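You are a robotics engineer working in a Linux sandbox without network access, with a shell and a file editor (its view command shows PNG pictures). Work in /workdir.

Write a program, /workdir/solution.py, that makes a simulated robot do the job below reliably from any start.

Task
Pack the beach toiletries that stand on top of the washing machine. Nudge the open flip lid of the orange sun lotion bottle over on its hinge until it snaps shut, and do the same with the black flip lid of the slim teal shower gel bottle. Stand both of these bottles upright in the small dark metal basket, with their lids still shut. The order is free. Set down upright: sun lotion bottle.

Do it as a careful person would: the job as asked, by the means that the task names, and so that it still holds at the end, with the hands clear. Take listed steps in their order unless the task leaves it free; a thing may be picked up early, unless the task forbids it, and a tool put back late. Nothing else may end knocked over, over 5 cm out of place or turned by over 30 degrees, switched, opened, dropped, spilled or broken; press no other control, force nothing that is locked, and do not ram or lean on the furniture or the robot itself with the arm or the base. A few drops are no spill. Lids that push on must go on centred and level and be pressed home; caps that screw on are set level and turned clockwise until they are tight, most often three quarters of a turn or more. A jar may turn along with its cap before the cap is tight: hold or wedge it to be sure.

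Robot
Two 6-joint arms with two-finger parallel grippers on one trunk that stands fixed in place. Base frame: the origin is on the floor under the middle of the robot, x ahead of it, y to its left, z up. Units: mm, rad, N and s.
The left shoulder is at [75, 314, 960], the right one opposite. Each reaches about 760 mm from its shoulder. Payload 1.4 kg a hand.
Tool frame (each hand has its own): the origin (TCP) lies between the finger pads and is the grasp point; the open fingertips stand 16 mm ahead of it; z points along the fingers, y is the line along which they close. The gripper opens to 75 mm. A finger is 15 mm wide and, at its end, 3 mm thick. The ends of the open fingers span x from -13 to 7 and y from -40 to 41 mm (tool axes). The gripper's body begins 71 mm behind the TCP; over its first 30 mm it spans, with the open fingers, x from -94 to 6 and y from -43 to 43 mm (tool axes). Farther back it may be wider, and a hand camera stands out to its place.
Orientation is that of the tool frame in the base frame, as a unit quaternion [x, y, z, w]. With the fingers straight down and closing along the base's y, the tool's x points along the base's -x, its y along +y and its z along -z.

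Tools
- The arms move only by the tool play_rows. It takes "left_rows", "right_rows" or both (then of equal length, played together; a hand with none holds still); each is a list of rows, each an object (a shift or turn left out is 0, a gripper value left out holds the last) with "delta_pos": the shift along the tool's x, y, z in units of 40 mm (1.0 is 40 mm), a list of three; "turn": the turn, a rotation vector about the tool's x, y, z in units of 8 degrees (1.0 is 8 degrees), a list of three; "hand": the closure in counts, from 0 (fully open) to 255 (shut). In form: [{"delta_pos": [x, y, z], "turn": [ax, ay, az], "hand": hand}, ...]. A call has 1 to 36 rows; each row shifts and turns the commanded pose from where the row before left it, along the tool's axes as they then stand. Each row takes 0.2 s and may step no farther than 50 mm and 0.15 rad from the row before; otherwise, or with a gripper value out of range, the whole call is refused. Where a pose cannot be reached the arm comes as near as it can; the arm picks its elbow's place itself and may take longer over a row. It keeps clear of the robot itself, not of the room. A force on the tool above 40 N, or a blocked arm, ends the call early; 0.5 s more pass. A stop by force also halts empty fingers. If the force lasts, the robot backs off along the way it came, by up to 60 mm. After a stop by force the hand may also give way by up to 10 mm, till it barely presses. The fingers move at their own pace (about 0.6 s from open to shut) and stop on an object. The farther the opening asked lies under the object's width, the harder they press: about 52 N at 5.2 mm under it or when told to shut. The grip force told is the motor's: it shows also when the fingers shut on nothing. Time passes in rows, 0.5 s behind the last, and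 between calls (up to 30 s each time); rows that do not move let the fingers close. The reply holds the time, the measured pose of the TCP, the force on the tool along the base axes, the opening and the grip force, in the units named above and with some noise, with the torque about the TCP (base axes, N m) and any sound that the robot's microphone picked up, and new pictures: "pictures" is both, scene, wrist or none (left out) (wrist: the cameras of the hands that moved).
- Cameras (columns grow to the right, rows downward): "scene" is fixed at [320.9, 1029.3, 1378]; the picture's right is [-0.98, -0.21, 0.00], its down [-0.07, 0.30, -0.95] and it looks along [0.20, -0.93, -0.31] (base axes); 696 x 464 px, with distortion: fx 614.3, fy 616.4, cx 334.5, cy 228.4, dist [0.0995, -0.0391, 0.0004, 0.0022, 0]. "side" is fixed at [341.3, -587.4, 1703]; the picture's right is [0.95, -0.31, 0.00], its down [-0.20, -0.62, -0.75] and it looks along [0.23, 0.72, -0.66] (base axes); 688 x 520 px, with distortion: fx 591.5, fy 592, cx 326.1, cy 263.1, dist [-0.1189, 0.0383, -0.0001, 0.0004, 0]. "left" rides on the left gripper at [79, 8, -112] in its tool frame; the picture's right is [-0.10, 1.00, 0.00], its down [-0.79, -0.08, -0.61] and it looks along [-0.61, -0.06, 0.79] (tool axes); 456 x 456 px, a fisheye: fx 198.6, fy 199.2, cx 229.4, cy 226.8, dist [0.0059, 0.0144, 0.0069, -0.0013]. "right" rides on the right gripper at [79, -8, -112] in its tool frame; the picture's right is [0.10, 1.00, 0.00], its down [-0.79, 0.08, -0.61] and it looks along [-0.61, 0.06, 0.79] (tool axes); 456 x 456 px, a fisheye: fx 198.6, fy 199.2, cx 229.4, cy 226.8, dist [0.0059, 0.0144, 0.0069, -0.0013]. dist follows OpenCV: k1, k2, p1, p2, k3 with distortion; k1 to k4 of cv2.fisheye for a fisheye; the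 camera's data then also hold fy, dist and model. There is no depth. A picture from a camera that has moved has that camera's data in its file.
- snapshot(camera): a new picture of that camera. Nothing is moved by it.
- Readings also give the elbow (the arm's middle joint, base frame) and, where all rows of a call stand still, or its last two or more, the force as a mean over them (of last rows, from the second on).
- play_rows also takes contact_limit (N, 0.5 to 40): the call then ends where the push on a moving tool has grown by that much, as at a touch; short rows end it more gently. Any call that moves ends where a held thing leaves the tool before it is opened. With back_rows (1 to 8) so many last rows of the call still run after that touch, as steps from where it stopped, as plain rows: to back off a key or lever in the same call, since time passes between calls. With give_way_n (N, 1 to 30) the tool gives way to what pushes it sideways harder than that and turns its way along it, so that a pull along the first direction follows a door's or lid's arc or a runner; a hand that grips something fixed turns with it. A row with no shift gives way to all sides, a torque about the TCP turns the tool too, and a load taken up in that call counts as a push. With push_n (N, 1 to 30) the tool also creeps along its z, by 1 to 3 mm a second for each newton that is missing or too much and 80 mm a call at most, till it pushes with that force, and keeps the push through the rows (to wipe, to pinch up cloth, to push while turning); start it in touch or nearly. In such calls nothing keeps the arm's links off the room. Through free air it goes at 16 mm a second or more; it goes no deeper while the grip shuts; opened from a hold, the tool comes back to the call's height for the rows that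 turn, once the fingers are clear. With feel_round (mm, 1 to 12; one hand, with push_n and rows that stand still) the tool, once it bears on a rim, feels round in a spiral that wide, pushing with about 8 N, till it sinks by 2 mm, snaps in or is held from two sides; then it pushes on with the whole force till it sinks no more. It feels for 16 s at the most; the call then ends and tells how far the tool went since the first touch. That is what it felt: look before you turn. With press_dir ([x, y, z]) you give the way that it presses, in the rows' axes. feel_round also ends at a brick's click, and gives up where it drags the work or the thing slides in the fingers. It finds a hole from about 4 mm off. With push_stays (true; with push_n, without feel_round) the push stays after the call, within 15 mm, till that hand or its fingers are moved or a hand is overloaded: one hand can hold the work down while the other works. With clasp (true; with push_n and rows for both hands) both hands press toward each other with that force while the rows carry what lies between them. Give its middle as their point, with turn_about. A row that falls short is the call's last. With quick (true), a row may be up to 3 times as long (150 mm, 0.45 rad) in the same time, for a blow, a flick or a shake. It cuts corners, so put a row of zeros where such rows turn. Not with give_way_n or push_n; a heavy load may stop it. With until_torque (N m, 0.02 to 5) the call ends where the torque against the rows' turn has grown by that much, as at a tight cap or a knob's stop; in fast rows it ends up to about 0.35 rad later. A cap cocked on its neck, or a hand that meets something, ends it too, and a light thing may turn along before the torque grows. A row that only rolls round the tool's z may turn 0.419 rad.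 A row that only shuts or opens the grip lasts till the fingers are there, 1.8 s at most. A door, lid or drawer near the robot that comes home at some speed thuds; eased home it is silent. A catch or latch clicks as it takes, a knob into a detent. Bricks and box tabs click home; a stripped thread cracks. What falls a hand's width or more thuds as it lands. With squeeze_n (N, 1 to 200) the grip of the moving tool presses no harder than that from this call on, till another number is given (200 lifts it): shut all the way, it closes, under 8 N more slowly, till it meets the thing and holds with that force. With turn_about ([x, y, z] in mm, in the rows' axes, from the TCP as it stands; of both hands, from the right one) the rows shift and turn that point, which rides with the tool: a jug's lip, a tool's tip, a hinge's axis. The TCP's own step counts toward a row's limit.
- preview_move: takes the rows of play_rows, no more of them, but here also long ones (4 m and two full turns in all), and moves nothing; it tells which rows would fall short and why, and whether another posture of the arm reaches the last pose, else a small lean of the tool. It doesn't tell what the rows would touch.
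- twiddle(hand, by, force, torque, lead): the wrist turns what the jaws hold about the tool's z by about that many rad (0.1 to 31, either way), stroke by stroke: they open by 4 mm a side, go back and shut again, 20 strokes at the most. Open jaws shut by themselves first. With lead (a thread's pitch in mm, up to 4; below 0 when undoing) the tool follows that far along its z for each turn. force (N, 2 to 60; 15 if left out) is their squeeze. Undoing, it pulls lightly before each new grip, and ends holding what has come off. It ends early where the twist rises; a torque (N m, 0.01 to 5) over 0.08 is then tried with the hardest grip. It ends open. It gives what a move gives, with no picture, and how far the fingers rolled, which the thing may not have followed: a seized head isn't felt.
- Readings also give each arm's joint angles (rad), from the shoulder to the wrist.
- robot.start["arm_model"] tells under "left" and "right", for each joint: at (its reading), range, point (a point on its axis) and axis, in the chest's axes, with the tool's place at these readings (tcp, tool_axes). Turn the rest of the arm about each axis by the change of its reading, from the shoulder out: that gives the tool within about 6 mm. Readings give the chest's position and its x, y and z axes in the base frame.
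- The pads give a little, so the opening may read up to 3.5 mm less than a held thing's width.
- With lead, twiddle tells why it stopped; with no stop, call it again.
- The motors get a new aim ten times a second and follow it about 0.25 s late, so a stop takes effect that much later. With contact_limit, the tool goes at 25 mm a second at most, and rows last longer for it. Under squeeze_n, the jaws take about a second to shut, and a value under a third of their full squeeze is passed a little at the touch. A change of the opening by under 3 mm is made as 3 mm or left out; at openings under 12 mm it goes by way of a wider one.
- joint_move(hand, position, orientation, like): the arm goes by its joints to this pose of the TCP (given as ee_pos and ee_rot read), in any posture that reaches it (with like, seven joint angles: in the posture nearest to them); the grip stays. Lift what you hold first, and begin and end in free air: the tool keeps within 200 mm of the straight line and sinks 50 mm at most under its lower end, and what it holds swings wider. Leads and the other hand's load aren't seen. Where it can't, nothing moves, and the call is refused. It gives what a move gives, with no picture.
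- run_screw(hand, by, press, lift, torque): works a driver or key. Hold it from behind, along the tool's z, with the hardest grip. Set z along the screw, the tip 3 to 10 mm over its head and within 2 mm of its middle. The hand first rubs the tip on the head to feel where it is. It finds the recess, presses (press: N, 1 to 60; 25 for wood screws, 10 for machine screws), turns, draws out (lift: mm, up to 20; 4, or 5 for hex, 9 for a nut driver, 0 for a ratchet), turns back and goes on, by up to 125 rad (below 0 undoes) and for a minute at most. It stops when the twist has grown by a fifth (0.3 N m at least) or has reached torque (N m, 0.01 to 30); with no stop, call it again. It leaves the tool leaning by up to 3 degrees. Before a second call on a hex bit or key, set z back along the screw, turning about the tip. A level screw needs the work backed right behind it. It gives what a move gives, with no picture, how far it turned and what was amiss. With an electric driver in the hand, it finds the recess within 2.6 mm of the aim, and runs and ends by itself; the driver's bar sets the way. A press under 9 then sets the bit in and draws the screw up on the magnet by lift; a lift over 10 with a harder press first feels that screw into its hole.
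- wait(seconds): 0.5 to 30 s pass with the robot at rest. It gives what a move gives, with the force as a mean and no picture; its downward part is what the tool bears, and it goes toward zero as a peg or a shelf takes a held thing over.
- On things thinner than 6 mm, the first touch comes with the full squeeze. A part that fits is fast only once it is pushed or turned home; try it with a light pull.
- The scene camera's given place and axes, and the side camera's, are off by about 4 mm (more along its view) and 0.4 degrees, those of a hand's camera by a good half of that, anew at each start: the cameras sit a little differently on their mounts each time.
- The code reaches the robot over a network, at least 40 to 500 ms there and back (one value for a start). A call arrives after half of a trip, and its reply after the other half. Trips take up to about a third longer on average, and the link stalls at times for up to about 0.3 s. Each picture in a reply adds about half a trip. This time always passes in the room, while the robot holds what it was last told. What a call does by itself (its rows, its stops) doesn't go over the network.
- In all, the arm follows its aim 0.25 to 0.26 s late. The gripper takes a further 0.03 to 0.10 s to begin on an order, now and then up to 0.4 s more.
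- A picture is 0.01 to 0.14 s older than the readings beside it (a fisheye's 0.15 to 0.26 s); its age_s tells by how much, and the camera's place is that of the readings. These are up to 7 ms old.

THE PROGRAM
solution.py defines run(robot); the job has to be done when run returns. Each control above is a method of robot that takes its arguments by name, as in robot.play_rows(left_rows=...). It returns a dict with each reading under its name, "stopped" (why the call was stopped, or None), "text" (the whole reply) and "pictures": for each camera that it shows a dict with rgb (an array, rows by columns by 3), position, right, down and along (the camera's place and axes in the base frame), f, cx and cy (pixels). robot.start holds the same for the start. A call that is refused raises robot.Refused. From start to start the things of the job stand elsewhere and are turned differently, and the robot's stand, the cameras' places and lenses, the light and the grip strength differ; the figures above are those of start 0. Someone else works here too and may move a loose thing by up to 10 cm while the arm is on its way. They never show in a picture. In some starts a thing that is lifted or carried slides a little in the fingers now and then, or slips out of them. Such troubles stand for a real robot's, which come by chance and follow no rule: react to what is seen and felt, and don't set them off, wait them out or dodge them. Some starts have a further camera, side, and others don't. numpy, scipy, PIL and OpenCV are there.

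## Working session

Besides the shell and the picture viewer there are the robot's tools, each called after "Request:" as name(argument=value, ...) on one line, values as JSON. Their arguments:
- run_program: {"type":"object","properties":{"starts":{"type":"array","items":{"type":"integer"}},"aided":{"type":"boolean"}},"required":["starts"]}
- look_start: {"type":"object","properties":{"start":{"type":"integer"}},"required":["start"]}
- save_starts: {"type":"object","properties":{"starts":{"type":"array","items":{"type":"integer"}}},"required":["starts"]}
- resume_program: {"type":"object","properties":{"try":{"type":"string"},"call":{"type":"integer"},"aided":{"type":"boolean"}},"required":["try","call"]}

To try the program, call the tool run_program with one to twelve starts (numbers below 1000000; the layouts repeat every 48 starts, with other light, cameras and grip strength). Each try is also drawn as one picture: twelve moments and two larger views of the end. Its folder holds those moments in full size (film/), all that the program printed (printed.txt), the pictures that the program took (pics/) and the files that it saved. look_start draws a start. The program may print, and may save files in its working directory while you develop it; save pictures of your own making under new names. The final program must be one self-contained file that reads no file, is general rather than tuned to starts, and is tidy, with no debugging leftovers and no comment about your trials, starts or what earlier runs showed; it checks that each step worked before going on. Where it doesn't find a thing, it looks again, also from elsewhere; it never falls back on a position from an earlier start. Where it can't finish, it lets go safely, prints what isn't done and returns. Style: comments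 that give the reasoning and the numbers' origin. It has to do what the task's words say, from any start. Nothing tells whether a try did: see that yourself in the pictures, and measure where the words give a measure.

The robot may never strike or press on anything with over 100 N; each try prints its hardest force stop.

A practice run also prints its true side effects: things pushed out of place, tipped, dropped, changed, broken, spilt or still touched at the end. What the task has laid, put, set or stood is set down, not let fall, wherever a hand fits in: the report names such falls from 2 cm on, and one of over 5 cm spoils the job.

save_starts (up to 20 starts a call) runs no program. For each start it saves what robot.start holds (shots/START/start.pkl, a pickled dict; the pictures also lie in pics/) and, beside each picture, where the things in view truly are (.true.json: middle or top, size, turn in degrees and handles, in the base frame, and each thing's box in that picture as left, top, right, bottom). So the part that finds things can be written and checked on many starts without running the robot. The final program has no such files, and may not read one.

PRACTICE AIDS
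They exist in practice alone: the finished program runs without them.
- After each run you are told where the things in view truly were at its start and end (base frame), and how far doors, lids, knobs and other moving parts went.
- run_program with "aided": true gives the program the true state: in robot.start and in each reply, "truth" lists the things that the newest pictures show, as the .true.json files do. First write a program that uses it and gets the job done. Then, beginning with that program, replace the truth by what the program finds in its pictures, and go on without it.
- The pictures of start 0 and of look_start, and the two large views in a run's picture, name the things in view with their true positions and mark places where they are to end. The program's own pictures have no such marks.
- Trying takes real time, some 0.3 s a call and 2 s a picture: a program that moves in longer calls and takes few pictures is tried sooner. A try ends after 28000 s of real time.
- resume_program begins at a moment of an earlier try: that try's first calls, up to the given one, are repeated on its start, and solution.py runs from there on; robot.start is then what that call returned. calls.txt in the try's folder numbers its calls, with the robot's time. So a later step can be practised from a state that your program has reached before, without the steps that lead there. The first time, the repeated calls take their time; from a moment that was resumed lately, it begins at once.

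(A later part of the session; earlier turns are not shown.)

Request:
run_program(starts=[0,1,2,3,6,8,10,13,18,20,21,30], aided=true)

```text
start 0: the program ran to its end; ended at 11 s after 8 calls; force stops 0; side effects: none; picture: runs/006_start0/film.png
truly, at the start (base frame, mm): orange sun lotion bottle flip lid middle [593.0, 368.0, 1016.0], turned to 80.0 degrees (shut 0.0, open 150.0); teal shower gel bottle flip lid middle [674.0, -169.0, 1036.0], turned to 80.0 degrees (shut 0.0, open 150.0); sun lotion bottle middle [593.0, 353.0, 926.0], turned 2.0 degrees; top basket top [673.0, 124.0, 854.0], turned -166.0 degrees; shower gel bottle middle [667.0, -182.0, 936.0], turned -28.0 degrees; washing machine start button middle [544.0, -175.0, 760.0], slid to -0.0 (shut 0.0, open 2.0); tumble dryer water tank middle [598.0, -362.0, 768.0], slid to 0.0 (shut 0.0, open 200.0); tumble dryer program dial middle [516.0, -545.0, 776.0], turned to 0.0 degrees (shut 0.0, open 315.0); washing machine power button middle [544.0, -70.0, 760.0], slid to -0.0 (shut 0.0, open 2.0); washing machine program dial middle [536.0, 85.0, 776.0], turned to 0.0 degrees (shut 0.0, open 315.0); tumble dryer power button middle [524.0, -700.0, 760.0], slid to -0.0 (shut 0.0, open 2.0)
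truly, at the end (base frame, mm): orange sun lotion bottle flip lid middle [593.0, 368.0, 1016.0], turned to 80.0 degrees (shut 0.0, open 150.0); teal shower gel bottle flip lid middle [674.0, -169.0, 1036.0], turned to 80.0 degrees (shut 0.0, open 150.0); sun lotion bottle middle [593.0, 353.0, 926.0], turned 2.0 degrees; top basket top [673.0, 124.0, 854.0], turned -166.0 degrees; shower gel bottle middle [667.0, -182.0, 936.0], turned -28.0 degrees; wire basket middle [673.0, 124.0, 902.0], turned -166.0 degrees; washing machine start button middle [544.0, -175.0, 760.0], slid to -0.0 (shut 0.0, open 2.0); washing machine program dial middle [536.0, 85.0, 776.0], turned to 0.0 degrees (shut 0.0, open 315.0); washing machine soap drawer middle [627.0, 266.0, 770.0], slid to 0.0 (shut 0.0, open 200.0); tumble dryer water tank middle [598.0, -362.0, 768.0], slid to 0.0 (shut 0.0, open 200.0); washing machine power button middle [544.0, -70.0, 760.0], slid to -0.0 (shut 0.0, open 2.0); laundry liquid bottle cap middle [830.0, 250.0, 1043.0], turned -90.0 degrees
truly, parts that move: orange sun lotion bottle flip lid turns from 0 (shut) to 150 (open) degrees: 80 at the start, 80 to 80 on the way, 80 at the end; teal shower gel bottle flip lid turns from 0 (shut) to 150 (open) degrees: 80 at the start, 80 to 80 on the way, 80 at the end; washing machine start button slides from 0 (shut) to 2 (open) mm: -0 at the start, -0 to -0 on the way, -0 at the end; tumble dryer water tank slides from 0 (shut) to 200 (open) mm: 0 at the start, 0 to 0 on the way, 0 at the end; tumble dryer program dial turns from 0 (shut) to 315 (open) degrees: 0 at the start, 0 to 0 on the way, 0 at the end; washing machine power button slides from 0 (shut) to 2 (open) mm: -0 at the start, -0 to -0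 on the way, -0 at the end; washing machine program dial turns from 0 (shut) to 315 (open) degrees: 0 at the start, 0 to 0 on the way, 0 at the end; tumble dryer power button slides from 0 (shut) to 2 (open) mm: -0 at the start, -0 to -0 on the way, -0 at the end
   [call 1 t=4.2] {"left joints allow a turn about the tool's z of": [1.92, -2.269]} 
   [call 2 t=8.0] {"right joints allow a turn about the tool's z of": [2.443, -1.92]} 
left [-1.2  2.3  0.4] [ 0.035 -0.15   1.548  1.     1.354 -0.225]
right [ 1.6 -1.7  0.1] [ 0.037 -0.159  1.566  0.995  1.358 -0.22 ]

start 1: the program ran to its end; ended at 10 s after 8 calls; force stops 0; side effects: none; picture: runs/006_start1/film.png
truly, at the start (base frame, mm): orange sun lotion bottle flip lid middle [507.0, 200.0, 1016.0], turned to 80.0 degrees (shut 0.0, open 150.0); teal shower gel bottle flip lid middle [627.0, -284.0, 1036.0], turned to 80.0 degrees (shut 0.0, open 150.0); sun lotion bottle middle [521.0, 198.0, 926.0], turned 82.0 degrees; top basket top [603.0, -1.0, 854.0], turned 171.0 degrees; shower gel bottle middle [613.0, -286.0, 936.0], turned -81.0 degrees; washing machine start button middle [494.0, -275.0, 760.0], slid to -0.0 (shut 0.0, open 2.0); washing machine power button middle [494.0, -170.0, 760.0], slid to -0.0 (shut 0.0, open 2.0); tumble dryer water tank middle [548.0, -462.0, 768.0], slid to 0.0 (shut 0.0, open 200.0); washing machine soap drawer middle [577.0, 166.0, 770.0], slid to 0.0 (shut 0.0, open 200.0); washing machine program dial middle [486.0, -15.0, 776.0], turned to 0.0 degrees (shut 0.0, open 315.0); wire basket middle [603.0, -1.0, 902.0], turned 171.0 degrees; tumble dryer program dial middle [466.0, -645.0, 776.0], turned to 0.0 degrees (shut 0.0, open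 315.0); laundry liquid bottle middle [780.0, 150.0, 950.0], turned -90.0 degrees; laundry liquid bottle cap middle [780.0, 150.0, 1043.0], turned -90.0 degrees
truly, at the end (base frame, mm): orange sun lotion bottle flip lid middle [507.0, 200.0, 1016.0], turned to 80.0 degrees (shut 0.0, open 150.0); teal shower gel bottle flip lid middle [627.0, -284.0, 1036.0], turned to 80.0 degrees (shut 0.0, open 150.0); sun lotion bottle middle [521.0, 198.0, 926.0], turned 82.0 degrees; top basket top [603.0, -1.0, 854.0], turned 171.0 degrees; shower gel bottle middle [613.0, -286.0, 936.0], turned -81.0 degrees; washing machine start button middle [494.0, -275.0, 760.0], slid to -0.0 (shut 0.0, open 2.0); washing machine power button middle [494.0, -170.0, 760.0], slid to -0.0 (shut 0.0, open 2.0); washing machine soap drawer middle [577.0, 166.0, 770.0], slid to 0.0 (shut 0.0, open 200.0); laundry liquid bottle cap middle [780.0, 150.0, 1043.0], turned -90.0 degrees; wire basket middle [603.0, -1.0, 902.0], turned 171.0 degrees; tumble dryer water tank middle [548.0, -462.0, 768.0], slid to 0.0 (shut 0.0, open 200.0); washing machine program dial middle [486.0, -15.0, 776.0], turned to 0.0 degrees (shut 0.0, open 315.0); laundry liquid bottle middle [780.0, 150.0, 950.0], turned -90.0 degrees
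truly, parts that move: orange sun lotion bottle flip lid turns from 0 (shut) to 150 (open) degrees: 80 at the start, 80 to 80 on the way, 80 at the end; teal shower gel bottle flip lid turns from 0 (shut) to 150 (open) degrees: 80 at the start, 80 to 80 on the way, 80 at the end; washing machine start button slides from 0 (shut) to 2 (open) mm: -0 at the start, -0 to -0 on the way, -0 at the end; washing machine power button slides from 0 (shut) to 2 (open) mm: -0 at the start, -0 to -0 on the way, -0 at the end; tumble dryer water tank slides from 0 (shut) to 200 (open) mm: 0 at the start, 0 to 0 on the way, 0 at the end; washing machine soap drawer slides from 0 (shut) to 200 (open) mm: 0 at the start, 0 to 0 on the way, 0 at the end; washing machine program dial turns from 0 (shut) to 315 (open) degrees: 0 at the start, 0 to 0 on the way, 0 at the end; tumble dryer program dial turns from 0 (shut) to 315 (open) degrees: 0 at the start, 0 to 0 on the way, 0 at the end
   [call 1 t=3.8] {"left joints allow a turn about the tool's z of": [1.92, -2.269]} 
   [call 2 t=7.5] {"right joints allow a turn about the tool's z of": [2.269, -1.92]} 
left [-0.8  2.1  0.8] [ 0.04  -0.148  1.557  1.     1.363 -0.215]
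right [ 0.5  3.  -0.4] [ 0.042 -0.157  1.559  0.991  1.365 -0.218]

start 2: the program ran to its end; ended at 11 s after 8 calls; force stops 0; side effects: none; picture: runs/006_start2/film.png
truly, at the start (base frame, mm): orange sun lotion bottle flip lid middle [684.0, 334.0, 1016.0], turned to 80.0 degrees (shut 0.0, open 150.0); teal shower gel bottle flip lid middle [571.0, -141.0, 1036.0], turned to 80.0 degrees (shut 0.0, open 150.0); sun lotion bottle middle [682.0, 348.0, 926.0], turned -174.0 degrees; top basket top [592.0, 96.0, 854.0], turned -143.0 degrees; shower gel bottle middle [584.0, -135.0, 936.0], turned 113.0 degrees; washing machine start button middle [494.0, -175.0, 760.0], slid to -0.0 (shut 0.0, open 2.0); tumble dryer water tank middle [548.0, -362.0, 768.0], slid to 0.0 (shut 0.0, open 200.0); washing machine soap drawer middle [577.0, 266.0, 770.0], slid to 0.0 (shut 0.0, open 200.0); washing machine program dial middle [486.0, 85.0, 776.0], turned to 0.0 degrees (shut 0.0, open 315.0); tumble dryer program dial middle [466.0, -545.0, 776.0], turned to 0.0 degrees (shut 0.0, open 315.0); washing machine power button middle [494.0, -70.0, 760.0], slid to -0.0 (shut 0.0, open 2.0); wire basket middle [592.0, 96.0, 902.0], turned -143.0 degrees; laundry liquid bottle middle [780.0, 250.0, 950.0], turned -90.0 degrees; laundry liquid bottle cap middle [780.0, 250.0, 1043.0], turned -90.0 degrees; t-shirt middle [767.0, -504.0, 880.0], its own corners [[713.0, -349.0, 858.0], [829.0, -342.0, 855.0], [685.0, -449.0, 856.0], [851.0, -446.0, 861.0]], 26% lying open; tumble dryer power button middle [474.0, -700.0, 760.0], slid to -0.0 (shut 0.0, open 2.0)
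truly, at the end (base frame, mm): orange sun lotion bottle flip lid middle [684.0, 334.0, 1016.0], turned to 80.0 degrees (shut 0.0, open 150.0); teal shower gel bottle flip lid middle [571.0, -141.0, 1036.0], turned to 80.0 degrees (shut 0.0, open 150.0); sun lotion bottle middle [682.0, 348.0, 926.0], turned -174.0 degrees; top basket top [592.0, 96.0, 854.0], turned -143.0 degrees; shower gel bottle middle [584.0, -135.0, 936.0], turned 113.0 degrees; wire basket middle [592.0, 96.0, 902.0], turned -143.0 degrees; washing machine start button middle [494.0, -175.0, 760.0], slid to -0.0 (shut 0.0, open 2.0); laundry liquid bottle cap middle [780.0, 250.0, 1043.0], turned -90.0 degrees; tumble dryer water tank middle [548.0, -362.0, 768.0], slid to 0.0 (shut 0.0, open 200.0); washing machine soap drawer middle [577.0, 266.0, 770.0], slid to 0.0 (shut 0.0, open 200.0); washing machine program dial middle [486.0, 85.0, 776.0], turned to 0.0 degrees (shut 0.0, open 315.0); washing machine power button middle [494.0, -70.0, 760.0], slid to -0.0 (shut 0.0, open 2.0); fabric conditioner bottle cap middle [780.0, 110.0, 1043.0], turned -90.0 degrees; laundry liquid bottle middle [780.0, 250.0, 950.0], turned -90.0 degrees; tumble dryer program dial middle [466.0, -545.0, 776.0], turned to 0.0 degrees (shut 0.0, open 315.0)
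truly, parts that move: orange sun lotion bottle flip lid turns from 0 (shut) to 150 (open) degrees: 80 at the start, 80 to 80 on the way, 80 at the end; teal shower gel bottle flip lid turns from 0 (shut) to 150 (open) degrees: 80 at the start, 80 to 80 on the way, 80 at the end; washing machine start button slides from 0 (shut) to 2 (open) mm: -0 at the start, -0 to -0 on the way, -0 at the end; tumble dryer water tank slides from 0 (shut) to 200 (open) mm: 0 at the start, 0 to 0 on the way, 0 at the end; washing machine soap drawer slides from 0 (shut) to 200 (open) mm: 0 at the start, 0 to 0 on the way, 0 at the end; washing machine program dial turns from 0 (shut) to 315 (open) degrees: 0 at the start, 0 to 0 on the way, 0 at the end; tumble dryer program dial turns from 0 (shut) to 315 (open) degrees: 0 at the start, 0 to 0 on the way, 0 at the end; washing machine power button slides from 0 (shut) to 2 (open) mm: -0 at the start, -0 to -0 on the way, -0 at the end
   [call 1 t=3.8] {"left joints allow a turn about the tool's z of": [1.92, -2.269]} 
   [call 2 t=7.7] {"right joints allow a turn about the tool's z of": [2.269, -1.92]} 
left [-0.3 -1.8 -5.3] [ 0.047 -0.157  1.566  0.986  1.37  -0.211]
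right [ 0.1 -1.1 -3.5] [ 0.044 -0.154  1.559  1.     1.361 -0.215]

start 3: the program ran to its end; ended at 15 s after 8 calls; force stops 0; side effects: none; picture: runs/006_start3/film.png
truly, at the start (base frame, mm): orange sun lotion bottle flip lid middle [549.0, 301.0, 1016.0], turned to 80.0 degrees (shut 0.0, open 150.0); teal shower gel bottle flip lid middle [531.0, -118.0, 1036.0], turned to 80.0 degrees (shut 0.0, open 150.0); sun lotion bottle middle [562.0, 295.0, 926.0], turned 67.0 degrees; top basket top [587.0, 99.0, 854.0], turned 112.0 degrees; shower gel bottle middle [517.0, -117.0, 936.0], turned -93.0 degrees; tumble dryer water tank middle [548.0, -362.0, 768.0], slid to 0.0 (shut 0.0, open 200.0); washing machine start button middle [494.0, -175.0, 760.0], slid to -0.0 (shut 0.0, open 2.0); tumble dryer program dial middle [466.0, -545.0, 776.0], turned to 0.0 degrees (shut 0.0, open 315.0); washing machine power button middle [494.0, -70.0, 760.0], slid to -0.0 (shut 0.0, open 2.0); washing machine soap drawer middle [577.0, 266.0, 770.0], slid to 0.0 (shut 0.0, open 200.0); washing machine program dial middle [486.0, 85.0, 776.0], turned to 0.0 degrees (shut 0.0, open 315.0); wire basket middle [587.0, 99.0, 902.0], turned 112.0 degrees; t-shirt middle [767.0, -504.0, 880.0], its own corners [[713.0, -349.0, 858.0], [829.0, -342.0, 855.0], [685.0, -449.0, 856.0], [851.0, -446.0, 861.0]], 26% lying open; tumble dryer power button middle [474.0, -700.0, 760.0], slid to -0.0 (shut 0.0, open 2.0)
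truly, at the end (base frame, mm): orange sun lotion bottle flip lid middle [549.0, 301.0, 1016.0], turned to 80.0 degrees (shut 0.0, open 150.0); teal shower gel bottle flip lid middle [531.0, -118.0, 1036.0], turned to 80.0 degrees (shut 0.0, open 150.0); sun lotion bottle middle [562.0, 295.0, 926.0], turned 67.0 degrees; top basket top [587.0, 99.0, 854.0], turned 112.0 degrees; shower gel bottle middle [517.0, -117.0, 936.0], turned -93.0 degrees; wire basket middle [587.0, 99.0, 902.0], turned 112.0 degrees; washing machine start button middle [494.0, -175.0, 760.0], slid to -0.0 (shut 0.0, open 2.0); washing machine soap drawer middle [577.0, 266.0, 770.0], slid to 0.0 (shut 0.0, open 200.0); laundry liquid bottle cap middle [780.0, 250.0, 1043.0], turned -90.0 degrees; washing machine program dial middle [486.0, 85.0, 776.0], turned to 0.0 degrees (shut 0.0, open 315.0); tumble dryer water tank middle [548.0, -362.0, 768.0], slid to 0.0 (shut 0.0, open 200.0); washing machine power button middle [494.0, -70.0, 760.0], slid to -0.0 (shut 0.0, open 2.0); fabric conditioner bottle cap middle [780.0, 110.0, 1043.0], turned -90.0 degrees; laundry liquid bottle middle [780.0, 250.0, 950.0], turned -90.0 degrees; tumble dryer program dial middle [466.0, -545.0, 776.0], turned to 0.0 degrees (shut 0.0, open 315.0)
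truly, parts that move: orange sun lotion bottle flip lid turns from 0 (shut) to 150 (open) degrees: 80 at the start, 80 to 80 on the way, 80 at the end; teal shower gel bottle flip lid turns from 0 (shut) to 150 (open) degrees: 80 at the start, 80 to 80 on the way, 80 at the end; tumble dryer water tank slides from 0 (shut) to 200 (open) mm: 0 at the start, 0 to 0 on the way, 0 at the end; washing machine start button slides from 0 (shut) to 2 (open) mm: -0 at the start, -0 to -0 on the way, -0 at the end; tumble dryer program dial turns from 0 (shut) to 315 (open) degrees: 0 at the start, 0 to 0 on the way, 0 at the end; washing machine power button slides from 0 (shut) to 2 (open) mm: -0 at the start, -0 to -0 on the way, -0 at the end; washing machine soap drawer slides from 0 (shut) to 200 (open) mm: 0 at the start, 0 to 0 on the way, 0 at the end; washing machine program dial turns from 0 (shut) to 315 (open) degrees: 0 at the start, 0 to 0 on the way, 0 at the end
   [call 1 t=3.8] {"left joints allow a turn about the tool's z of": [1.92, -2.269]} 
   [call 2 t=8.0] {"right joints allow a turn about the tool's z of": [2.269, -1.92]} 
left [-1.1  0.5 -1.2] [ 0.04  -0.155  1.56   1.     1.361 -0.216]
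right [-0.7 -0.2 -3.2] [ 0.04  -0.161  1.564  0.988  1.365 -0.215]

start 6: the program ran to its end; ended at 12 s after 8 calls; force stops 0; side effects: none; picture: runs/006_start6/film.png
truly, at the start (base frame, mm): orange sun lotion bottle flip lid middle [680.0, 243.0, 1016.0], turned to 80.0 degrees (shut 0.0, open 150.0); teal shower gel bottle flip lid middle [685.0, -201.0, 1036.0], turned to 80.0 degrees (shut 0.0, open 150.0); sun lotion bottle middle [668.0, 235.0, 926.0], turned -55.0 degrees; top basket top [590.0, 47.0, 854.0], turned 73.0 degrees; shower gel bottle middle [693.0, -189.0, 936.0], turned 147.0 degrees; washing machine start button middle [494.0, -175.0, 760.0], slid to -0.0 (shut 0.0, open 2.0); tumble dryer water tank middle [548.0, -362.0, 768.0], slid to 0.0 (shut 0.0, open 200.0); washing machine soap drawer middle [577.0, 266.0, 770.0], slid to 0.0 (shut 0.0, open 200.0); washing machine program dial middle [486.0, 85.0, 776.0], turned to 0.0 degrees (shut 0.0, open 315.0); washing machine power button middle [494.0, -70.0, 760.0], slid to -0.0 (shut 0.0, open 2.0); tumble dryer program dial middle [466.0, -545.0, 776.0], turned to 0.0 degrees (shut 0.0, open 315.0); wire basket middle [590.0, 47.0, 902.0], turned 73.0 degrees; laundry liquid bottle middle [780.0, 250.0, 950.0], turned -90.0 degrees; laundry liquid bottle cap middle [780.0, 250.0, 1043.0], turned -90.0 degrees; t-shirt middle [767.0, -504.0, 880.0], its own corners [[713.0, -349.0, 858.0], [829.0, -342.0, 855.0], [685.0, -449.0, 856.0], [851.0, -446.0, 861.0]], 26% lying open; tumble dryer power button middle [474.0, -700.0, 760.0], slid to -0.0 (shut 0.0, open 2.0)
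truly, at the end (base frame, mm): orange sun lotion bottle flip lid middle [680.0, 243.0, 1016.0], turned to 80.0 degrees (shut 0.0, open 150.0); teal shower gel bottle flip lid middle [685.0, -201.0, 1036.0], turned to 80.0 degrees (shut 0.0, open 150.0); sun lotion bottle middle [668.0, 235.0, 926.0], turned -55.0 degrees; top basket top [590.0, 47.0, 854.0], turned 73.0 degrees; shower gel bottle middle [693.0, -189.0, 936.0], turned 147.0 degrees; wire basket middle [590.0, 47.0, 902.0], turned 73.0 degrees; washing machine soap drawer middle [577.0, 266.0, 770.0], slid to 0.0 (shut 0.0, open 200.0); washing machine start button middle [494.0, -175.0, 760.0], slid to -0.0 (shut 0.0, open 2.0); washing machine program dial middle [486.0, 85.0, 776.0], turned to 0.0 degrees (shut 0.0, open 315.0); laundry liquid bottle cap middle [780.0, 250.0, 1043.0], turned -90.0 degrees; tumble dryer water tank middle [548.0, -362.0, 768.0], slid to 0.0 (shut 0.0, open 200.0); fabric conditioner bottle cap middle [780.0, 110.0, 1043.0], turned -90.0 degrees; washing machine power button middle [494.0, -70.0, 760.0], slid to -0.0 (shut 0.0, open 2.0); laundry liquid bottle middle [780.0, 250.0, 950.0], turned -90.0 degrees; fabric conditioner bottle middle [780.0, 110.0, 950.0], turned -90.0 degrees
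truly, parts that move: orange sun lotion bottle flip lid turns from 0 (shut) to 150 (open) degrees: 80 at the start, 80 to 80 on the way, 80 at the end; teal shower gel bottle flip lid turns from 0 (shut) to 150 (open) degrees: 80 at the start, 80 to 80 on the way, 80 at the end; washing machine start button slides from 0 (shut) to 2 (open) mm: -0 at the start, -0 to -0 on the way, -0 at the end; tumble dryer water tank slides from 0 (shut) to 200 (open) mm: 0 at the start, 0 to 0 on the way, 0 at the end; washing machine soap drawer slides from 0 (shut) to 200 (open) mm: 0 at the start, 0 to 0 on the way, 0 at the end; washing machine program dial turns from 0 (shut) to 315 (open) degrees: 0 at the start, 0 to 0 on the way, 0 at the end; washing machine power button slides from 0 (shut) to 2 (open) mm: -0 at the start, -0 to -0 on the way, -0 at the end; tumble dryer program dial turns from 0 (shut) to 315 (open) degrees: 0 at the start, 0 to 0 on the way, 0 at the end
   [call 1 t=3.9] {"left joints allow a turn about the tool's z of": [1.92, -2.269]} 
   [call 2 t=7.8] {"right joints allow a turn about the tool's z of": [2.443, -1.92]} 
left [ 1.5  3.7 -0.6] [ 0.042 -0.161  1.566  0.99   1.361 -0.218]
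right [-0.1 -1.8  0.5] [ 0.038 -0.155  1.562  0.993  1.358 -0.22 ]

start 8: the program ran to its end; ended at 15 s after 8 calls; force stops 0; side effects: none; picture: runs/006_start8/film.png
truly, at the start (base frame, mm): orange sun lotion bottle flip lid middle [669.0, 246.0, 1016.0], turned to 80.0 degrees (shut 0.0, open 150.0); teal shower gel bottle flip lid middle [713.0, -167.0, 1036.0], turned to 80.0 degrees (shut 0.0, open 150.0); sun lotion bottle middle [674.0, 232.0, 926.0], turned 21.0 degrees; top basket top [590.0, 16.0, 854.0], turned 97.0 degrees; shower gel bottle middle [700.0, -161.0, 936.0], turned -116.0 degrees; washing machine start button middle [494.0, -275.0, 760.0], slid to -0.0 (shut 0.0, open 2.0); washing machine power button middle [494.0, -170.0, 760.0], slid to -0.0 (shut 0.0, open 2.0); tumble dryer water tank middle [548.0, -462.0, 768.0], slid to 0.0 (shut 0.0, open 200.0); washing machine soap drawer middle [577.0, 166.0, 770.0], slid to 0.0 (shut 0.0, open 200.0); washing machine program dial middle [486.0, -15.0, 776.0], turned to 0.0 degrees (shut 0.0, open 315.0); wire basket middle [590.0, 16.0, 902.0], turned 97.0 degrees; tumble dryer program dial middle [466.0, -645.0, 776.0], turned to 0.0 degrees (shut 0.0, open 315.0); laundry liquid bottle middle [780.0, 150.0, 950.0], turned -90.0 degrees; laundry liquid bottle cap middle [780.0, 150.0, 1043.0], turned -90.0 degrees
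truly, at the end (base frame, mm): orange sun lotion bottle flip lid middle [669.0, 246.0, 1016.0], turned to 80.0 degrees (shut 0.0, open 150.0); teal shower gel bottle flip lid middle [713.0, -167.0, 1036.0], turned to 80.0 degrees (shut 0.0, open 150.0); sun lotion bottle middle [674.0, 232.0, 926.0], turned 21.0 degrees; top basket top [590.0, 16.0, 854.0], turned 97.0 degrees; shower gel bottle middle [700.0, -161.0, 936.0], turned -116.0 degrees; washing machine start button middle [494.0, -275.0, 760.0], slid to -0.0 (shut 0.0, open 2.0); washing machine power button middle [494.0, -170.0, 760.0], slid to -0.0 (shut 0.0, open 2.0); laundry liquid bottle cap middle [780.0, 150.0, 1043.0], turned -90.0 degrees; wire basket middle [590.0, 16.0, 902.0], turned 97.0 degrees; washing machine soap drawer middle [577.0, 166.0, 770.0], slid to 0.0 (shut 0.0, open 200.0); tumble dryer water tank middle [548.0, -462.0, 768.0], slid to 0.0 (shut 0.0, open 200.0); washing machine program dial middle [486.0, -15.0, 776.0], turned to 0.0 degrees (shut 0.0, open 315.0)
truly, parts that move: orange sun lotion bottle flip lid turns from 0 (shut) to 150 (open) degrees: 80 at the start, 80 to 80 on the way, 80 at the end; teal shower gel bottle flip lid turns from 0 (shut) to 150 (open) degrees: 80 at the start, 80 to 80 on the way, 80 at the end; washing machine start button slides from 0 (shut) to 2 (open) mm: -0 at the start, -0 to -0 on the way, -0 at the end; washing machine power button slides from 0 (shut) to 2 (open) mm: -0 at the start, -0 to -0 on the way, -0 at the end; tumble dryer water tank slides from 0 (shut) to 200 (open) mm: 0 at the start, 0 to 0 on the way, 0 at the end; washing machine soap drawer slides from 0 (shut) to 200 (open) mm: 0 at the start, 0 to 0 on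 the way, 0 at the end; washing machine program dial turns from 0 (shut) to 315 (open) degrees: 0 at the start, 0 to 0 on the way, 0 at the end; tumble dryer program dial turns from 0 (shut) to 315 (open) degrees: 0 at the start, 0 to 0 on the way, 0 at the end
   [call 1 t=4.0] {"left joints allow a turn about the tool's z of": [1.92, -2.443]} 
   [call 2 t=8.2] {"right joints allow a turn about the tool's z of": [2.269, -1.92]} 
left [-0.  -5.9  1.7] [ 0.035 -0.161  1.567  0.993  1.354 -0.223]
right [1.6 2.7 4.2] [ 0.04  -0.15   1.555  0.998  1.356 -0.216]

start 10: the program ran to its end; ended at 10 s after 8 calls; force stops 0; side effects: none; picture: runs/006_start10/film.png
truly, at the start (base frame, mm): orange sun lotion bottle flip lid middle [564.0, 314.0, 1016.0], turned to 80.0 degrees (shut 0.0, open 150.0); teal shower gel bottle flip lid middle [605.0, -71.0, 1036.0], turned to 80.0 degrees (shut 0.0, open 150.0); sun lotion bottle middle [559.0, 328.0, 926.0], turned -161.0 degrees; top basket top [594.0, 137.0, 854.0], turned -86.0 degrees; shower gel bottle middle [596.0, -82.0, 936.0], turned -41.0 degrees; washing machine start button middle [494.0, -175.0, 760.0], slid to -0.0 (shut 0.0, open 2.0); tumble dryer water tank middle [548.0, -362.0, 768.0], slid to 0.0 (shut 0.0, open 200.0); tumble dryer program dial middle [466.0, -545.0, 776.0], turned to 0.0 degrees (shut 0.0, open 315.0); washing machine power button middle [494.0, -70.0, 760.0], slid to -0.0 (shut 0.0, open 2.0); washing machine soap drawer middle [577.0, 266.0, 770.0], slid to 0.0 (shut 0.0, open 200.0); washing machine program dial middle [486.0, 85.0, 776.0], turned to 0.0 degrees (shut 0.0, open 315.0); wire basket middle [594.0, 137.0, 902.0], turned -86.0 degrees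; t-shirt middle [767.0, -504.0, 880.0], its own corners [[713.0, -349.0, 858.0], [829.0, -342.0, 855.0], [685.0, -449.0, 856.0], [851.0, -446.0, 861.0]], 26% lying open; tumble dryer power button middle [474.0, -700.0, 760.0], slid to -0.0 (shut 0.0, open 2.0)
truly, at the end (base frame, mm): orange sun lotion bottle flip lid middle [564.0, 314.0, 1016.0], turned to 80.0 degrees (shut 0.0, open 150.0); teal shower gel bottle flip lid middle [605.0, -71.0, 1036.0], turned to 80.0 degrees (shut 0.0, open 150.0); sun lotion bottle middle [559.0, 328.0, 926.0], turned -161.0 degrees; top basket top [594.0, 137.0, 854.0], turned -86.0 degrees; shower gel bottle middle [596.0, -82.0, 936.0], turned -41.0 degrees; wire basket middle [594.0, 137.0, 902.0], turned -86.0 degrees; washing machine soap drawer middle [577.0, 266.0, 770.0], slid to 0.0 (shut 0.0, open 200.0); washing machine program dial middle [486.0, 85.0, 776.0], turned to 0.0 degrees (shut 0.0, open 315.0); washing machine start button middle [494.0, -175.0, 760.0], slid to -0.0 (shut 0.0, open 2.0); laundry liquid bottle cap middle [780.0, 250.0, 1043.0], turned -90.0 degrees; tumble dryer water tank middle [548.0, -362.0, 768.0], slid to 0.0 (shut 0.0, open 200.0); fabric conditioner bottle cap middle [780.0, 110.0, 1043.0], turned -90.0 degrees; laundry liquid bottle middle [780.0, 250.0, 950.0], turned -90.0 degrees; washing machine power button middle [494.0, -70.0, 760.0], slid to -0.0 (shut 0.0, open 2.0); fabric conditioner bottle middle [780.0, 110.0, 950.0], turned -90.0 degrees; tumble dryer program dial middle [466.0, -545.0, 776.0], turned to 0.0 degrees (shut 0.0, open 315.0)
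truly, parts that move: orange sun lotion bottle flip lid turns from 0 (shut) to 150 (open) degrees: 80 at the start, 80 to 80 on the way, 80 at the end; teal shower gel bottle flip lid turns from 0 (shut) to 150 (open) degrees: 80 at the start, 80 to 80 on the way, 80 at the end; washing machine start button slides from 0 (shut) to 2 (open) mm: -0 at the start, -0 to -0 on the way, -0 at the end; tumble dryer water tank slides from 0 (shut) to 200 (open) mm: 0 at the start, 0 to 0 on the way, 0 at the end; tumble dryer program dial turns from 0 (shut) to 315 (open) degrees: 0 at the start, 0 to 0 on the way, 0 at the end; washing machine power button slides from 0 (shut) to 2 (open) mm: -0 at the start, -0 to -0 on the way, -0 at the end; washing machine soap drawer slides from 0 (shut) to 200 (open) mm: 0 at the start, 0 to 0 on the way, 0 at the end; washing machine program dial turns from 0 (shut) to 315 (open) degrees: 0 at the start, 0 to 0 on the way, 0 at the end
   [call 1 t=3.6] {"left joints allow a turn about the tool's z of": [1.92, -2.269]} 
   [call 2 t=7.6] {"right joints allow a turn about the tool's z of": [2.269, -1.92]} 
left [-0.7  4.6  2.3] [ 0.042 -0.154  1.567  0.99   1.36  -0.213]
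right [ 0.4 -0.8 -0.3] [ 0.042 -0.152  1.559  0.998  1.363 -0.213]

start 13: the program ran to its end; ended at 12 s after 8 calls; force stops 0; side effects: none; picture: runs/006_start13/film.png
truly, at the start (base frame, mm): orange sun lotion bottle flip lid middle [715.0, 158.0, 1016.0], turned to 80.0 degrees (shut 0.0, open 150.0); teal shower gel bottle flip lid middle [587.0, -229.0, 1036.0], turned to 80.0 degrees (shut 0.0, open 150.0); sun lotion bottle middle [700.0, 157.0, 926.0], turned -88.0 degrees; top basket top [695.0, -42.0, 854.0], turned -1.0 degrees; shower gel bottle middle [581.0, -216.0, 936.0], turned -154.0 degrees; washing machine start button middle [544.0, -225.0, 760.0], slid to -0.0 (shut 0.0, open 2.0); tumble dryer water tank middle [598.0, -412.0, 768.0], slid to 0.0 (shut 0.0, open 200.0); washing machine power button middle [544.0, -120.0, 760.0], slid to -0.0 (shut 0.0, open 2.0); washing machine soap drawer middle [627.0, 216.0, 770.0], slid to 0.0 (shut 0.0, open 200.0); washing machine program dial middle [536.0, 35.0, 776.0], turned to 0.0 degrees (shut 0.0, open 315.0); tumble dryer program dial middle [516.0, -595.0, 776.0], turned to 0.0 degrees (shut 0.0, open 315.0); wire basket middle [695.0, -42.0, 902.0], turned -1.0 degrees; laundry liquid bottle middle [830.0, 200.0, 950.0], turned -90.0 degrees
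truly, at the end (base frame, mm): orange sun lotion bottle flip lid middle [715.0, 158.0, 1016.0], turned to 80.0 degrees (shut 0.0, open 150.0); teal shower gel bottle flip lid middle [587.0, -229.0, 1036.0], turned to 80.0 degrees (shut 0.0, open 150.0); sun lotion bottle middle [700.0, 157.0, 926.0], turned -88.0 degrees; top basket top [695.0, -42.0, 854.0], turned -1.0 degrees; shower gel bottle middle [581.0, -216.0, 936.0], turned -154.0 degrees; washing machine start button middle [544.0, -225.0, 760.0], slid to -0.0 (shut 0.0, open 2.0); washing machine power button middle [544.0, -120.0, 760.0], slid to -0.0 (shut 0.0, open 2.0); tumble dryer water tank middle [598.0, -412.0, 768.0], slid to 0.0 (shut 0.0, open 200.0); washing machine soap drawer middle [627.0, 216.0, 770.0], slid to 0.0 (shut 0.0, open 200.0); washing machine program dial middle [536.0, 35.0, 776.0], turned to 0.0 degrees (shut 0.0, open 315.0); wire basket middle [695.0, -42.0, 902.0], turned -1.0 degrees; laundry liquid bottle cap middle [830.0, 200.0, 1043.0], turned -90.0 degrees
truly, parts that move: orange sun lotion bottle flip lid turns from 0 (shut) to 150 (open) degrees: 80 at the start, 80 to 80 on the way, 80 at the end; teal shower gel bottle flip lid turns from 0 (shut) to 150 (open) degrees: 80 at the start, 80 to 80 on the way, 80 at the end; washing machine start button slides from 0 (shut) to 2 (open) mm: -0 at the start, -0 to -0 on the way, -0 at the end; tumble dryer water tank slides from 0 (shut) to 200 (open) mm: 0 at the start, 0 to 0 on the way, 0 at the end; washing machine power button slides from 0 (shut) to 2 (open) mm: -0 at the start, -0 to -0 on the way, -0 at the end; washing machine soap drawer slides from 0 (shut) to 200 (open) mm: 0 at the start, 0 to 0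 on the way, 0 at the end; washing machine program dial turns from 0 (shut) to 315 (open) degrees: 0 at the start, 0 to 0 on the way, 0 at the end; tumble dryer program dial turns from 0 (shut) to 315 (open) degrees: 0 at the start, 0 to 0 on the way, 0 at the end
   [call 1 t=3.9] {"left joints allow a turn about the tool's z of": [1.92, -2.443]} 
   [call 2 t=7.8] {"right joints allow a turn about the tool's z of": [2.269, -1.92]} 
left [-0.1 -3.7 -3. ] [ 0.04  -0.152  1.555  1.     1.363 -0.218]
right [-1.8  0.4  0.9] [ 0.042 -0.15   1.559  0.991  1.356 -0.218]

start 18: the program ran to its end; ended at 12 s after 8 calls; force stops 0; side effects: none; picture: runs/006_start18/film.png
truly, at the start (base frame, mm): orange sun lotion bottle flip lid middle [568.0, 315.0, 1016.0], turned to 80.0 degrees (shut 0.0, open 150.0); teal shower gel bottle flip lid middle [726.0, -127.0, 1036.0], turned to 80.0 degrees (shut 0.0, open 150.0); sun lotion bottle middle [582.0, 310.0, 926.0], turned 70.0 degrees; top basket top [626.0, 157.0, 854.0], turned -94.0 degrees; shower gel bottle middle [722.0, -113.0, 936.0], turned -163.0 degrees; washing machine start button middle [544.0, -175.0, 760.0], slid to -0.0 (shut 0.0, open 2.0); tumble dryer water tank middle [598.0, -362.0, 768.0], slid to 0.0 (shut 0.0, open 200.0); tumble dryer program dial middle [516.0, -545.0, 776.0], turned to 0.0 degrees (shut 0.0, open 315.0); washing machine power button middle [544.0, -70.0, 760.0], slid to -0.0 (shut 0.0, open 2.0); washing machine program dial middle [536.0, 85.0, 776.0], turned to 0.0 degrees (shut 0.0, open 315.0); tumble dryer power button middle [524.0, -700.0, 760.0], slid to -0.0 (shut 0.0, open 2.0)
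truly, at the end (base frame, mm): orange sun lotion bottle flip lid middle [568.0, 315.0, 1016.0], turned to 80.0 degrees (shut 0.0, open 150.0); teal shower gel bottle flip lid middle [726.0, -127.0, 1036.0], turned to 80.0 degrees (shut 0.0, open 150.0); sun lotion bottle middle [582.0, 310.0, 926.0], turned 70.0 degrees; top basket top [626.0, 157.0, 854.0], turned -94.0 degrees; shower gel bottle middle [722.0, -113.0, 936.0], turned -163.0 degrees; wire basket middle [626.0, 157.0, 902.0], turned -94.0 degrees; washing machine start button middle [544.0, -175.0, 760.0], slid to -0.0 (shut 0.0, open 2.0); washing machine program dial middle [536.0, 85.0, 776.0], turned to 0.0 degrees (shut 0.0, open 315.0); tumble dryer water tank middle [598.0, -362.0, 768.0], slid to 0.0 (shut 0.0, open 200.0); washing machine soap drawer middle [627.0, 266.0, 770.0], slid to 0.0 (shut 0.0, open 200.0); washing machine power button middle [544.0, -70.0, 760.0], slid to -0.0 (shut 0.0, open 2.0); laundry liquid bottle cap middle [830.0, 250.0, 1043.0], turned -90.0 degrees
truly, parts that move: orange sun lotion bottle flip lid turns from 0 (shut) to 150 (open) degrees: 80 at the start, 80 to 80 on the way, 80 at the end; teal shower gel bottle flip lid turns from 0 (shut) to 150 (open) degrees: 80 at the start, 80 to 80 on the way, 80 at the end; washing machine start button slides from 0 (shut) to 2 (open) mm: -0 at the start, -0 to -0 on the way, -0 at the end; tumble dryer water tank slides from 0 (shut) to 200 (open) mm: 0 at the start, 0 to 0 on the way, 0 at the end; tumble dryer program dial turns from 0 (shut) to 315 (open) degrees: 0 at the start, 0 to 0 on the way, 0 at the end; washing machine power button slides from 0 (shut) to 2 (open) mm: -0 at the start, -0 to -0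 on the way, -0 at the end; washing machine program dial turns from 0 (shut) to 315 (open) degrees: 0 at the start, 0 to 0 on the way, 0 at the end; tumble dryer power button slides from 0 (shut) to 2 (open) mm: -0 at the start, -0 to -0 on the way, -0 at the end
   [call 1 t=4.3] {"left joints allow a turn about the tool's z of": [1.92, -2.269]} 
   [call 2 t=8.2] {"right joints allow a turn about the tool's z of": [2.443, -1.92]} 
left [-0.4  0.8 -1.8] [ 0.038 -0.15   1.562  0.99   1.356 -0.223]
right [-1.6  0.8  5.6] [ 0.037 -0.157  1.564  0.991  1.361 -0.218]

start 20: the program ran to its end; ended at 11 s after 8 calls; force stops 0; side effects: none; picture: runs/006_start20/film.png
truly, at the start (base frame, mm): orange sun lotion bottle flip lid middle [733.0, 230.0, 1016.0], turned to 80.0 degrees (shut 0.0, open 150.0); teal shower gel bottle flip lid middle [580.0, -266.0, 1036.0], turned to 80.0 degrees (shut 0.0, open 150.0); sun lotion bottle middle [736.0, 244.0, 926.0], turned 167.0 degrees; top basket top [592.0, -14.0, 854.0], turned -29.0 degrees; shower gel bottle middle [577.0, -252.0, 936.0], turned -169.0 degrees; washing machine start button middle [494.0, -275.0, 760.0], slid to -0.0 (shut 0.0, open 2.0); washing machine power button middle [494.0, -170.0, 760.0], slid to -0.0 (shut 0.0, open 2.0); tumble dryer water tank middle [548.0, -462.0, 768.0], slid to 0.0 (shut 0.0, open 200.0); washing machine soap drawer middle [577.0, 166.0, 770.0], slid to 0.0 (shut 0.0, open 200.0); washing machine program dial middle [486.0, -15.0, 776.0], turned to 0.0 degrees (shut 0.0, open 315.0); wire basket middle [592.0, -14.0, 902.0], turned -29.0 degrees; tumble dryer program dial middle [466.0, -645.0, 776.0], turned to 0.0 degrees (shut 0.0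, open 315.0); laundry liquid bottle middle [780.0, 150.0, 950.0], turned -90.0 degrees; laundry liquid bottle cap middle [780.0, 150.0, 1043.0], turned -90.0 degrees
truly, at the end (base frame, mm): orange sun lotion bottle flip lid middle [733.0, 230.0, 1016.0], turned to 80.0 degrees (shut 0.0, open 150.0); teal shower gel bottle flip lid middle [580.0, -266.0, 1036.0], turned to 80.0 degrees (shut 0.0, open 150.0); sun lotion bottle middle [736.0, 244.0, 926.0], turned 167.0 degrees; top basket top [592.0, -14.0, 854.0], turned -29.0 degrees; shower gel bottle middle [577.0, -252.0, 936.0], turned -169.0 degrees; washing machine start button middle [494.0, -275.0, 760.0], slid to -0.0 (shut 0.0, open 2.0); washing machine power button middle [494.0, -170.0, 760.0], slid to -0.0 (shut 0.0, open 2.0); wire basket middle [592.0, -14.0, 902.0], turned -29.0 degrees; laundry liquid bottle cap middle [780.0, 150.0, 1043.0], turned -90.0 degrees; washing machine soap drawer middle [577.0, 166.0, 770.0], slid to 0.0 (shut 0.0, open 200.0); tumble dryer water tank middle [548.0, -462.0, 768.0], slid to 0.0 (shut 0.0, open 200.0); washing machine program dial middle [486.0, -15.0, 776.0], turned to 0.0 degrees (shut 0.0, open 315.0); laundry liquid bottle middle [780.0, 150.0, 950.0], turned -90.0 degrees
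truly, parts that move: orange sun lotion bottle flip lid turns from 0 (shut) to 150 (open) degrees: 80 at the start, 80 to 80 on the way, 80 at the end; teal shower gel bottle flip lid turns from 0 (shut) to 150 (open) degrees: 80 at the start, 80 to 80 on the way, 80 at the end; washing machine start button slides from 0 (shut) to 2 (open) mm: -0 at the start, -0 to -0 on the way, -0 at the end; washing machine power button slides from 0 (shut) to 2 (open) mm: -0 at the start, -0 to -0 on the way, -0 at the end; tumble dryer water tank slides from 0 (shut) to 200 (open) mm: 0 at the start, 0 to 0 on the way, 0 at the end; washing machine soap drawer slides from 0 (shut) to 200 (open) mm: 0 at the start, 0 to 0 on the way, 0 at the end; washing machine program dial turns from 0 (shut) to 315 (open) degrees: 0 at the start, 0 to 0 on the way, 0 at the end; tumble dryer program dial turns from 0 (shut) to 315 (open) degrees: 0 at the start, 0 to 0 on the way, 0 at the end
   [call 1 t=4.0] {"left joints allow a turn about the tool's z of": [1.92, -2.443]} 
   [call 2 t=7.9] {"right joints allow a turn about the tool's z of": [2.443, -1.92]} 
left [-1.2 -4.2 -1.7] [ 0.038 -0.152  1.553  0.995  1.353 -0.223]
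right [-1.1  0.1  1.1] [ 0.033 -0.154  1.559  1.     1.353 -0.22 ]

start 21: the program ran to its end; ended at 11 s after 8 calls; force stops 0; side effects: none; picture: runs/006_start21/film.png
truly, at the start (base frame, mm): orange sun lotion bottle flip lid middle [655.0, 189.0, 1016.0], turned to 80.0 degrees (shut 0.0, open 150.0); teal shower gel bottle flip lid middle [611.0, -219.0, 1036.0], turned to 80.0 degrees (shut 0.0, open 150.0); sun lotion bottle middle [670.0, 190.0, 926.0], turned 95.0 degrees; top basket top [633.0, -31.0, 854.0], turned 102.0 degrees; shower gel bottle middle [625.0, -217.0, 936.0], turned 96.0 degrees; washing machine start button middle [544.0, -225.0, 760.0], slid to -0.0 (shut 0.0, open 2.0); tumble dryer water tank middle [598.0, -412.0, 768.0], slid to 0.0 (shut 0.0, open 200.0); washing machine power button middle [544.0, -120.0, 760.0], slid to -0.0 (shut 0.0, open 2.0); washing machine soap drawer middle [627.0, 216.0, 770.0], slid to 0.0 (shut 0.0, open 200.0); washing machine program dial middle [536.0, 35.0, 776.0], turned to 0.0 degrees (shut 0.0, open 315.0); tumble dryer program dial middle [516.0, -595.0, 776.0], turned to 0.0 degrees (shut 0.0, open 315.0); wire basket middle [633.0, -31.0, 902.0], turned 102.0 degrees; laundry liquid bottle middle [830.0, 200.0, 950.0], turned -90.0 degrees
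truly, at the end (base frame, mm): orange sun lotion bottle flip lid middle [655.0, 189.0, 1016.0], turned to 80.0 degrees (shut 0.0, open 150.0); teal shower gel bottle flip lid middle [611.0, -219.0, 1036.0], turned to 80.0 degrees (shut 0.0, open 150.0); sun lotion bottle middle [670.0, 190.0, 926.0], turned 95.0 degrees; top basket top [633.0, -31.0, 854.0], turned 102.0 degrees; shower gel bottle middle [625.0, -217.0, 936.0], turned 96.0 degrees; washing machine start button middle [544.0, -225.0, 760.0], slid to -0.0 (shut 0.0, open 2.0); washing machine soap drawer middle [627.0, 216.0, 770.0], slid to 0.0 (shut 0.0, open 200.0); washing machine power button middle [544.0, -120.0, 760.0], slid to -0.0 (shut 0.0, open 2.0); wire basket middle [633.0, -31.0, 902.0], turned 102.0 degrees; washing machine program dial middle [536.0, 35.0, 776.0], turned to 0.0 degrees (shut 0.0, open 315.0); tumble dryer water tank middle [598.0, -412.0, 768.0], slid to 0.0 (shut 0.0, open 200.0); laundry liquid bottle cap middle [830.0, 200.0, 1043.0], turned -90.0 degrees
truly, parts that move: orange sun lotion bottle flip lid turns from 0 (shut) to 150 (open) degrees: 80 at the start, 80 to 80 on the way, 80 at the end; teal shower gel bottle flip lid turns from 0 (shut) to 150 (open) degrees: 80 at the start, 80 to 80 on the way, 80 at the end; washing machine start button slides from 0 (shut) to 2 (open) mm: -0 at the start, -0 to -0 on the way, -0 at the end; tumble dryer water tank slides from 0 (shut) to 200 (open) mm: 0 at the start, 0 to 0 on the way, 0 at the end; washing machine power button slides from 0 (shut) to 2 (open) mm: -0 at the start, -0 to -0 on the way, -0 at the end; washing machine soap drawer slides from 0 (shut) to 200 (open) mm: 0 at the start, 0 to 0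 on the way, 0 at the end; washing machine program dial turns from 0 (shut) to 315 (open) degrees: 0 at the start, 0 to 0 on the way, 0 at the end; tumble dryer program dial turns from 0 (shut) to 315 (open) degrees: 0 at the start, 0 to 0 on the way, 0 at the end
   [call 1 t=3.8] {"left joints allow a turn about the tool's z of": [1.92, -2.269]} 
   [call 2 t=7.8] {"right joints allow a turn about the tool's z of": [2.269, -1.92]} 
left [-0.9  3.2  0.9] [ 0.04  -0.157  1.557  0.99   1.361 -0.218]
right [-0.3 -1.7 -1.5] [ 0.04  -0.157  1.559  0.991  1.356 -0.218]

start 30: the program ran to its end; ended at 11 s after 8 calls; force stops 0; side effects: none; picture: runs/006_start30/film.png
truly, at the start (base frame, mm): orange sun lotion bottle flip lid middle [574.0, 243.0, 1016.0], turned to 80.0 degrees (shut 0.0, open 150.0); teal shower gel bottle flip lid middle [683.0, -223.0, 1036.0], turned to 80.0 degrees (shut 0.0, open 150.0); sun lotion bottle middle [560.0, 241.0, 926.0], turned -84.0 degrees; top basket top [599.0, -61.0, 854.0], turned -15.0 degrees; shower gel bottle middle [680.0, -237.0, 936.0], turned -13.0 degrees; washing machine start button middle [494.0, -275.0, 760.0], slid to -0.0 (shut 0.0, open 2.0); washing machine power button middle [494.0, -170.0, 760.0], slid to -0.0 (shut 0.0, open 2.0); tumble dryer water tank middle [548.0, -462.0, 768.0], slid to 0.0 (shut 0.0, open 200.0); washing machine soap drawer middle [577.0, 166.0, 770.0], slid to 0.0 (shut 0.0, open 200.0); wire basket middle [599.0, -61.0, 902.0], turned -15.0 degrees; washing machine program dial middle [486.0, -15.0, 776.0], turned to 0.0 degrees (shut 0.0, open 315.0); tumble dryer program dial middle [466.0, -645.0, 776.0], turned to 0.0 degrees (shut 0.0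, open 315.0); laundry liquid bottle middle [780.0, 150.0, 950.0], turned -90.0 degrees; laundry liquid bottle cap middle [780.0, 150.0, 1043.0], turned -90.0 degrees
truly, at the end (base frame, mm): orange sun lotion bottle flip lid middle [574.0, 243.0, 1016.0], turned to 80.0 degrees (shut 0.0, open 150.0); teal shower gel bottle flip lid middle [683.0, -223.0, 1036.0], turned to 80.0 degrees (shut 0.0, open 150.0); sun lotion bottle middle [560.0, 241.0, 926.0], turned -84.0 degrees; top basket top [599.0, -61.0, 854.0], turned -15.0 degrees; shower gel bottle middle [680.0, -237.0, 936.0], turned -13.0 degrees; washing machine start button middle [494.0, -275.0, 760.0], slid to -0.0 (shut 0.0, open 2.0); washing machine power button middle [494.0, -170.0, 760.0], slid to -0.0 (shut 0.0, open 2.0); wire basket middle [599.0, -61.0, 902.0], turned -15.0 degrees; washing machine soap drawer middle [577.0, 166.0, 770.0], slid to 0.0 (shut 0.0, open 200.0); laundry liquid bottle cap middle [780.0, 150.0, 1043.0], turned -90.0 degrees; tumble dryer water tank middle [548.0, -462.0, 768.0], slid to 0.0 (shut 0.0, open 200.0); washing machine program dial middle [486.0, -15.0, 776.0], turned to 0.0 degrees (shut 0.0, open 315.0); laundry liquid bottle middle [780.0, 150.0, 950.0], turned -90.0 degrees
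truly, parts that move: orange sun lotion bottle flip lid turns from 0 (shut) to 150 (open) degrees: 80 at the start, 80 to 80 on the way, 80 at the end; teal shower gel bottle flip lid turns from 0 (shut) to 150 (open) degrees: 80 at the start, 80 to 80 on the way, 80 at the end; washing machine start button slides from 0 (shut) to 2 (open) mm: -0 at the start, -0 to -0 on the way, -0 at the end; washing machine power button slides from 0 (shut) to 2 (open) mm: -0 at the start, -0 to -0 on the way, -0 at the end; tumble dryer water tank slides from 0 (shut) to 200 (open) mm: 0 at the start, 0 to 0 on the way, 0 at the end; washing machine soap drawer slides from 0 (shut) to 200 (open) mm: 0 at the start, 0 to 0 on the way, 0 at the end; washing machine program dial turns from 0 (shut) to 315 (open) degrees: 0 at the start, 0 to 0 on the way, 0 at the end; tumble dryer program dial turns from 0 (shut) to 315 (open) degrees: 0 at the start, 0 to 0 on the way, 0 at the end
   [call 1 t=3.8] {"left joints allow a turn about the tool's z of": [1.92, -2.443]} 
   [call 2 t=7.7] {"right joints allow a turn about the tool's z of": [2.269, -1.92]} 
left [-0.8  2.3  3.1] [ 0.038 -0.155  1.557  0.997  1.36  -0.218]
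right [-0.3  1.   3. ] [ 0.04  -0.155  1.562  0.991  1.363 -0.216]
```

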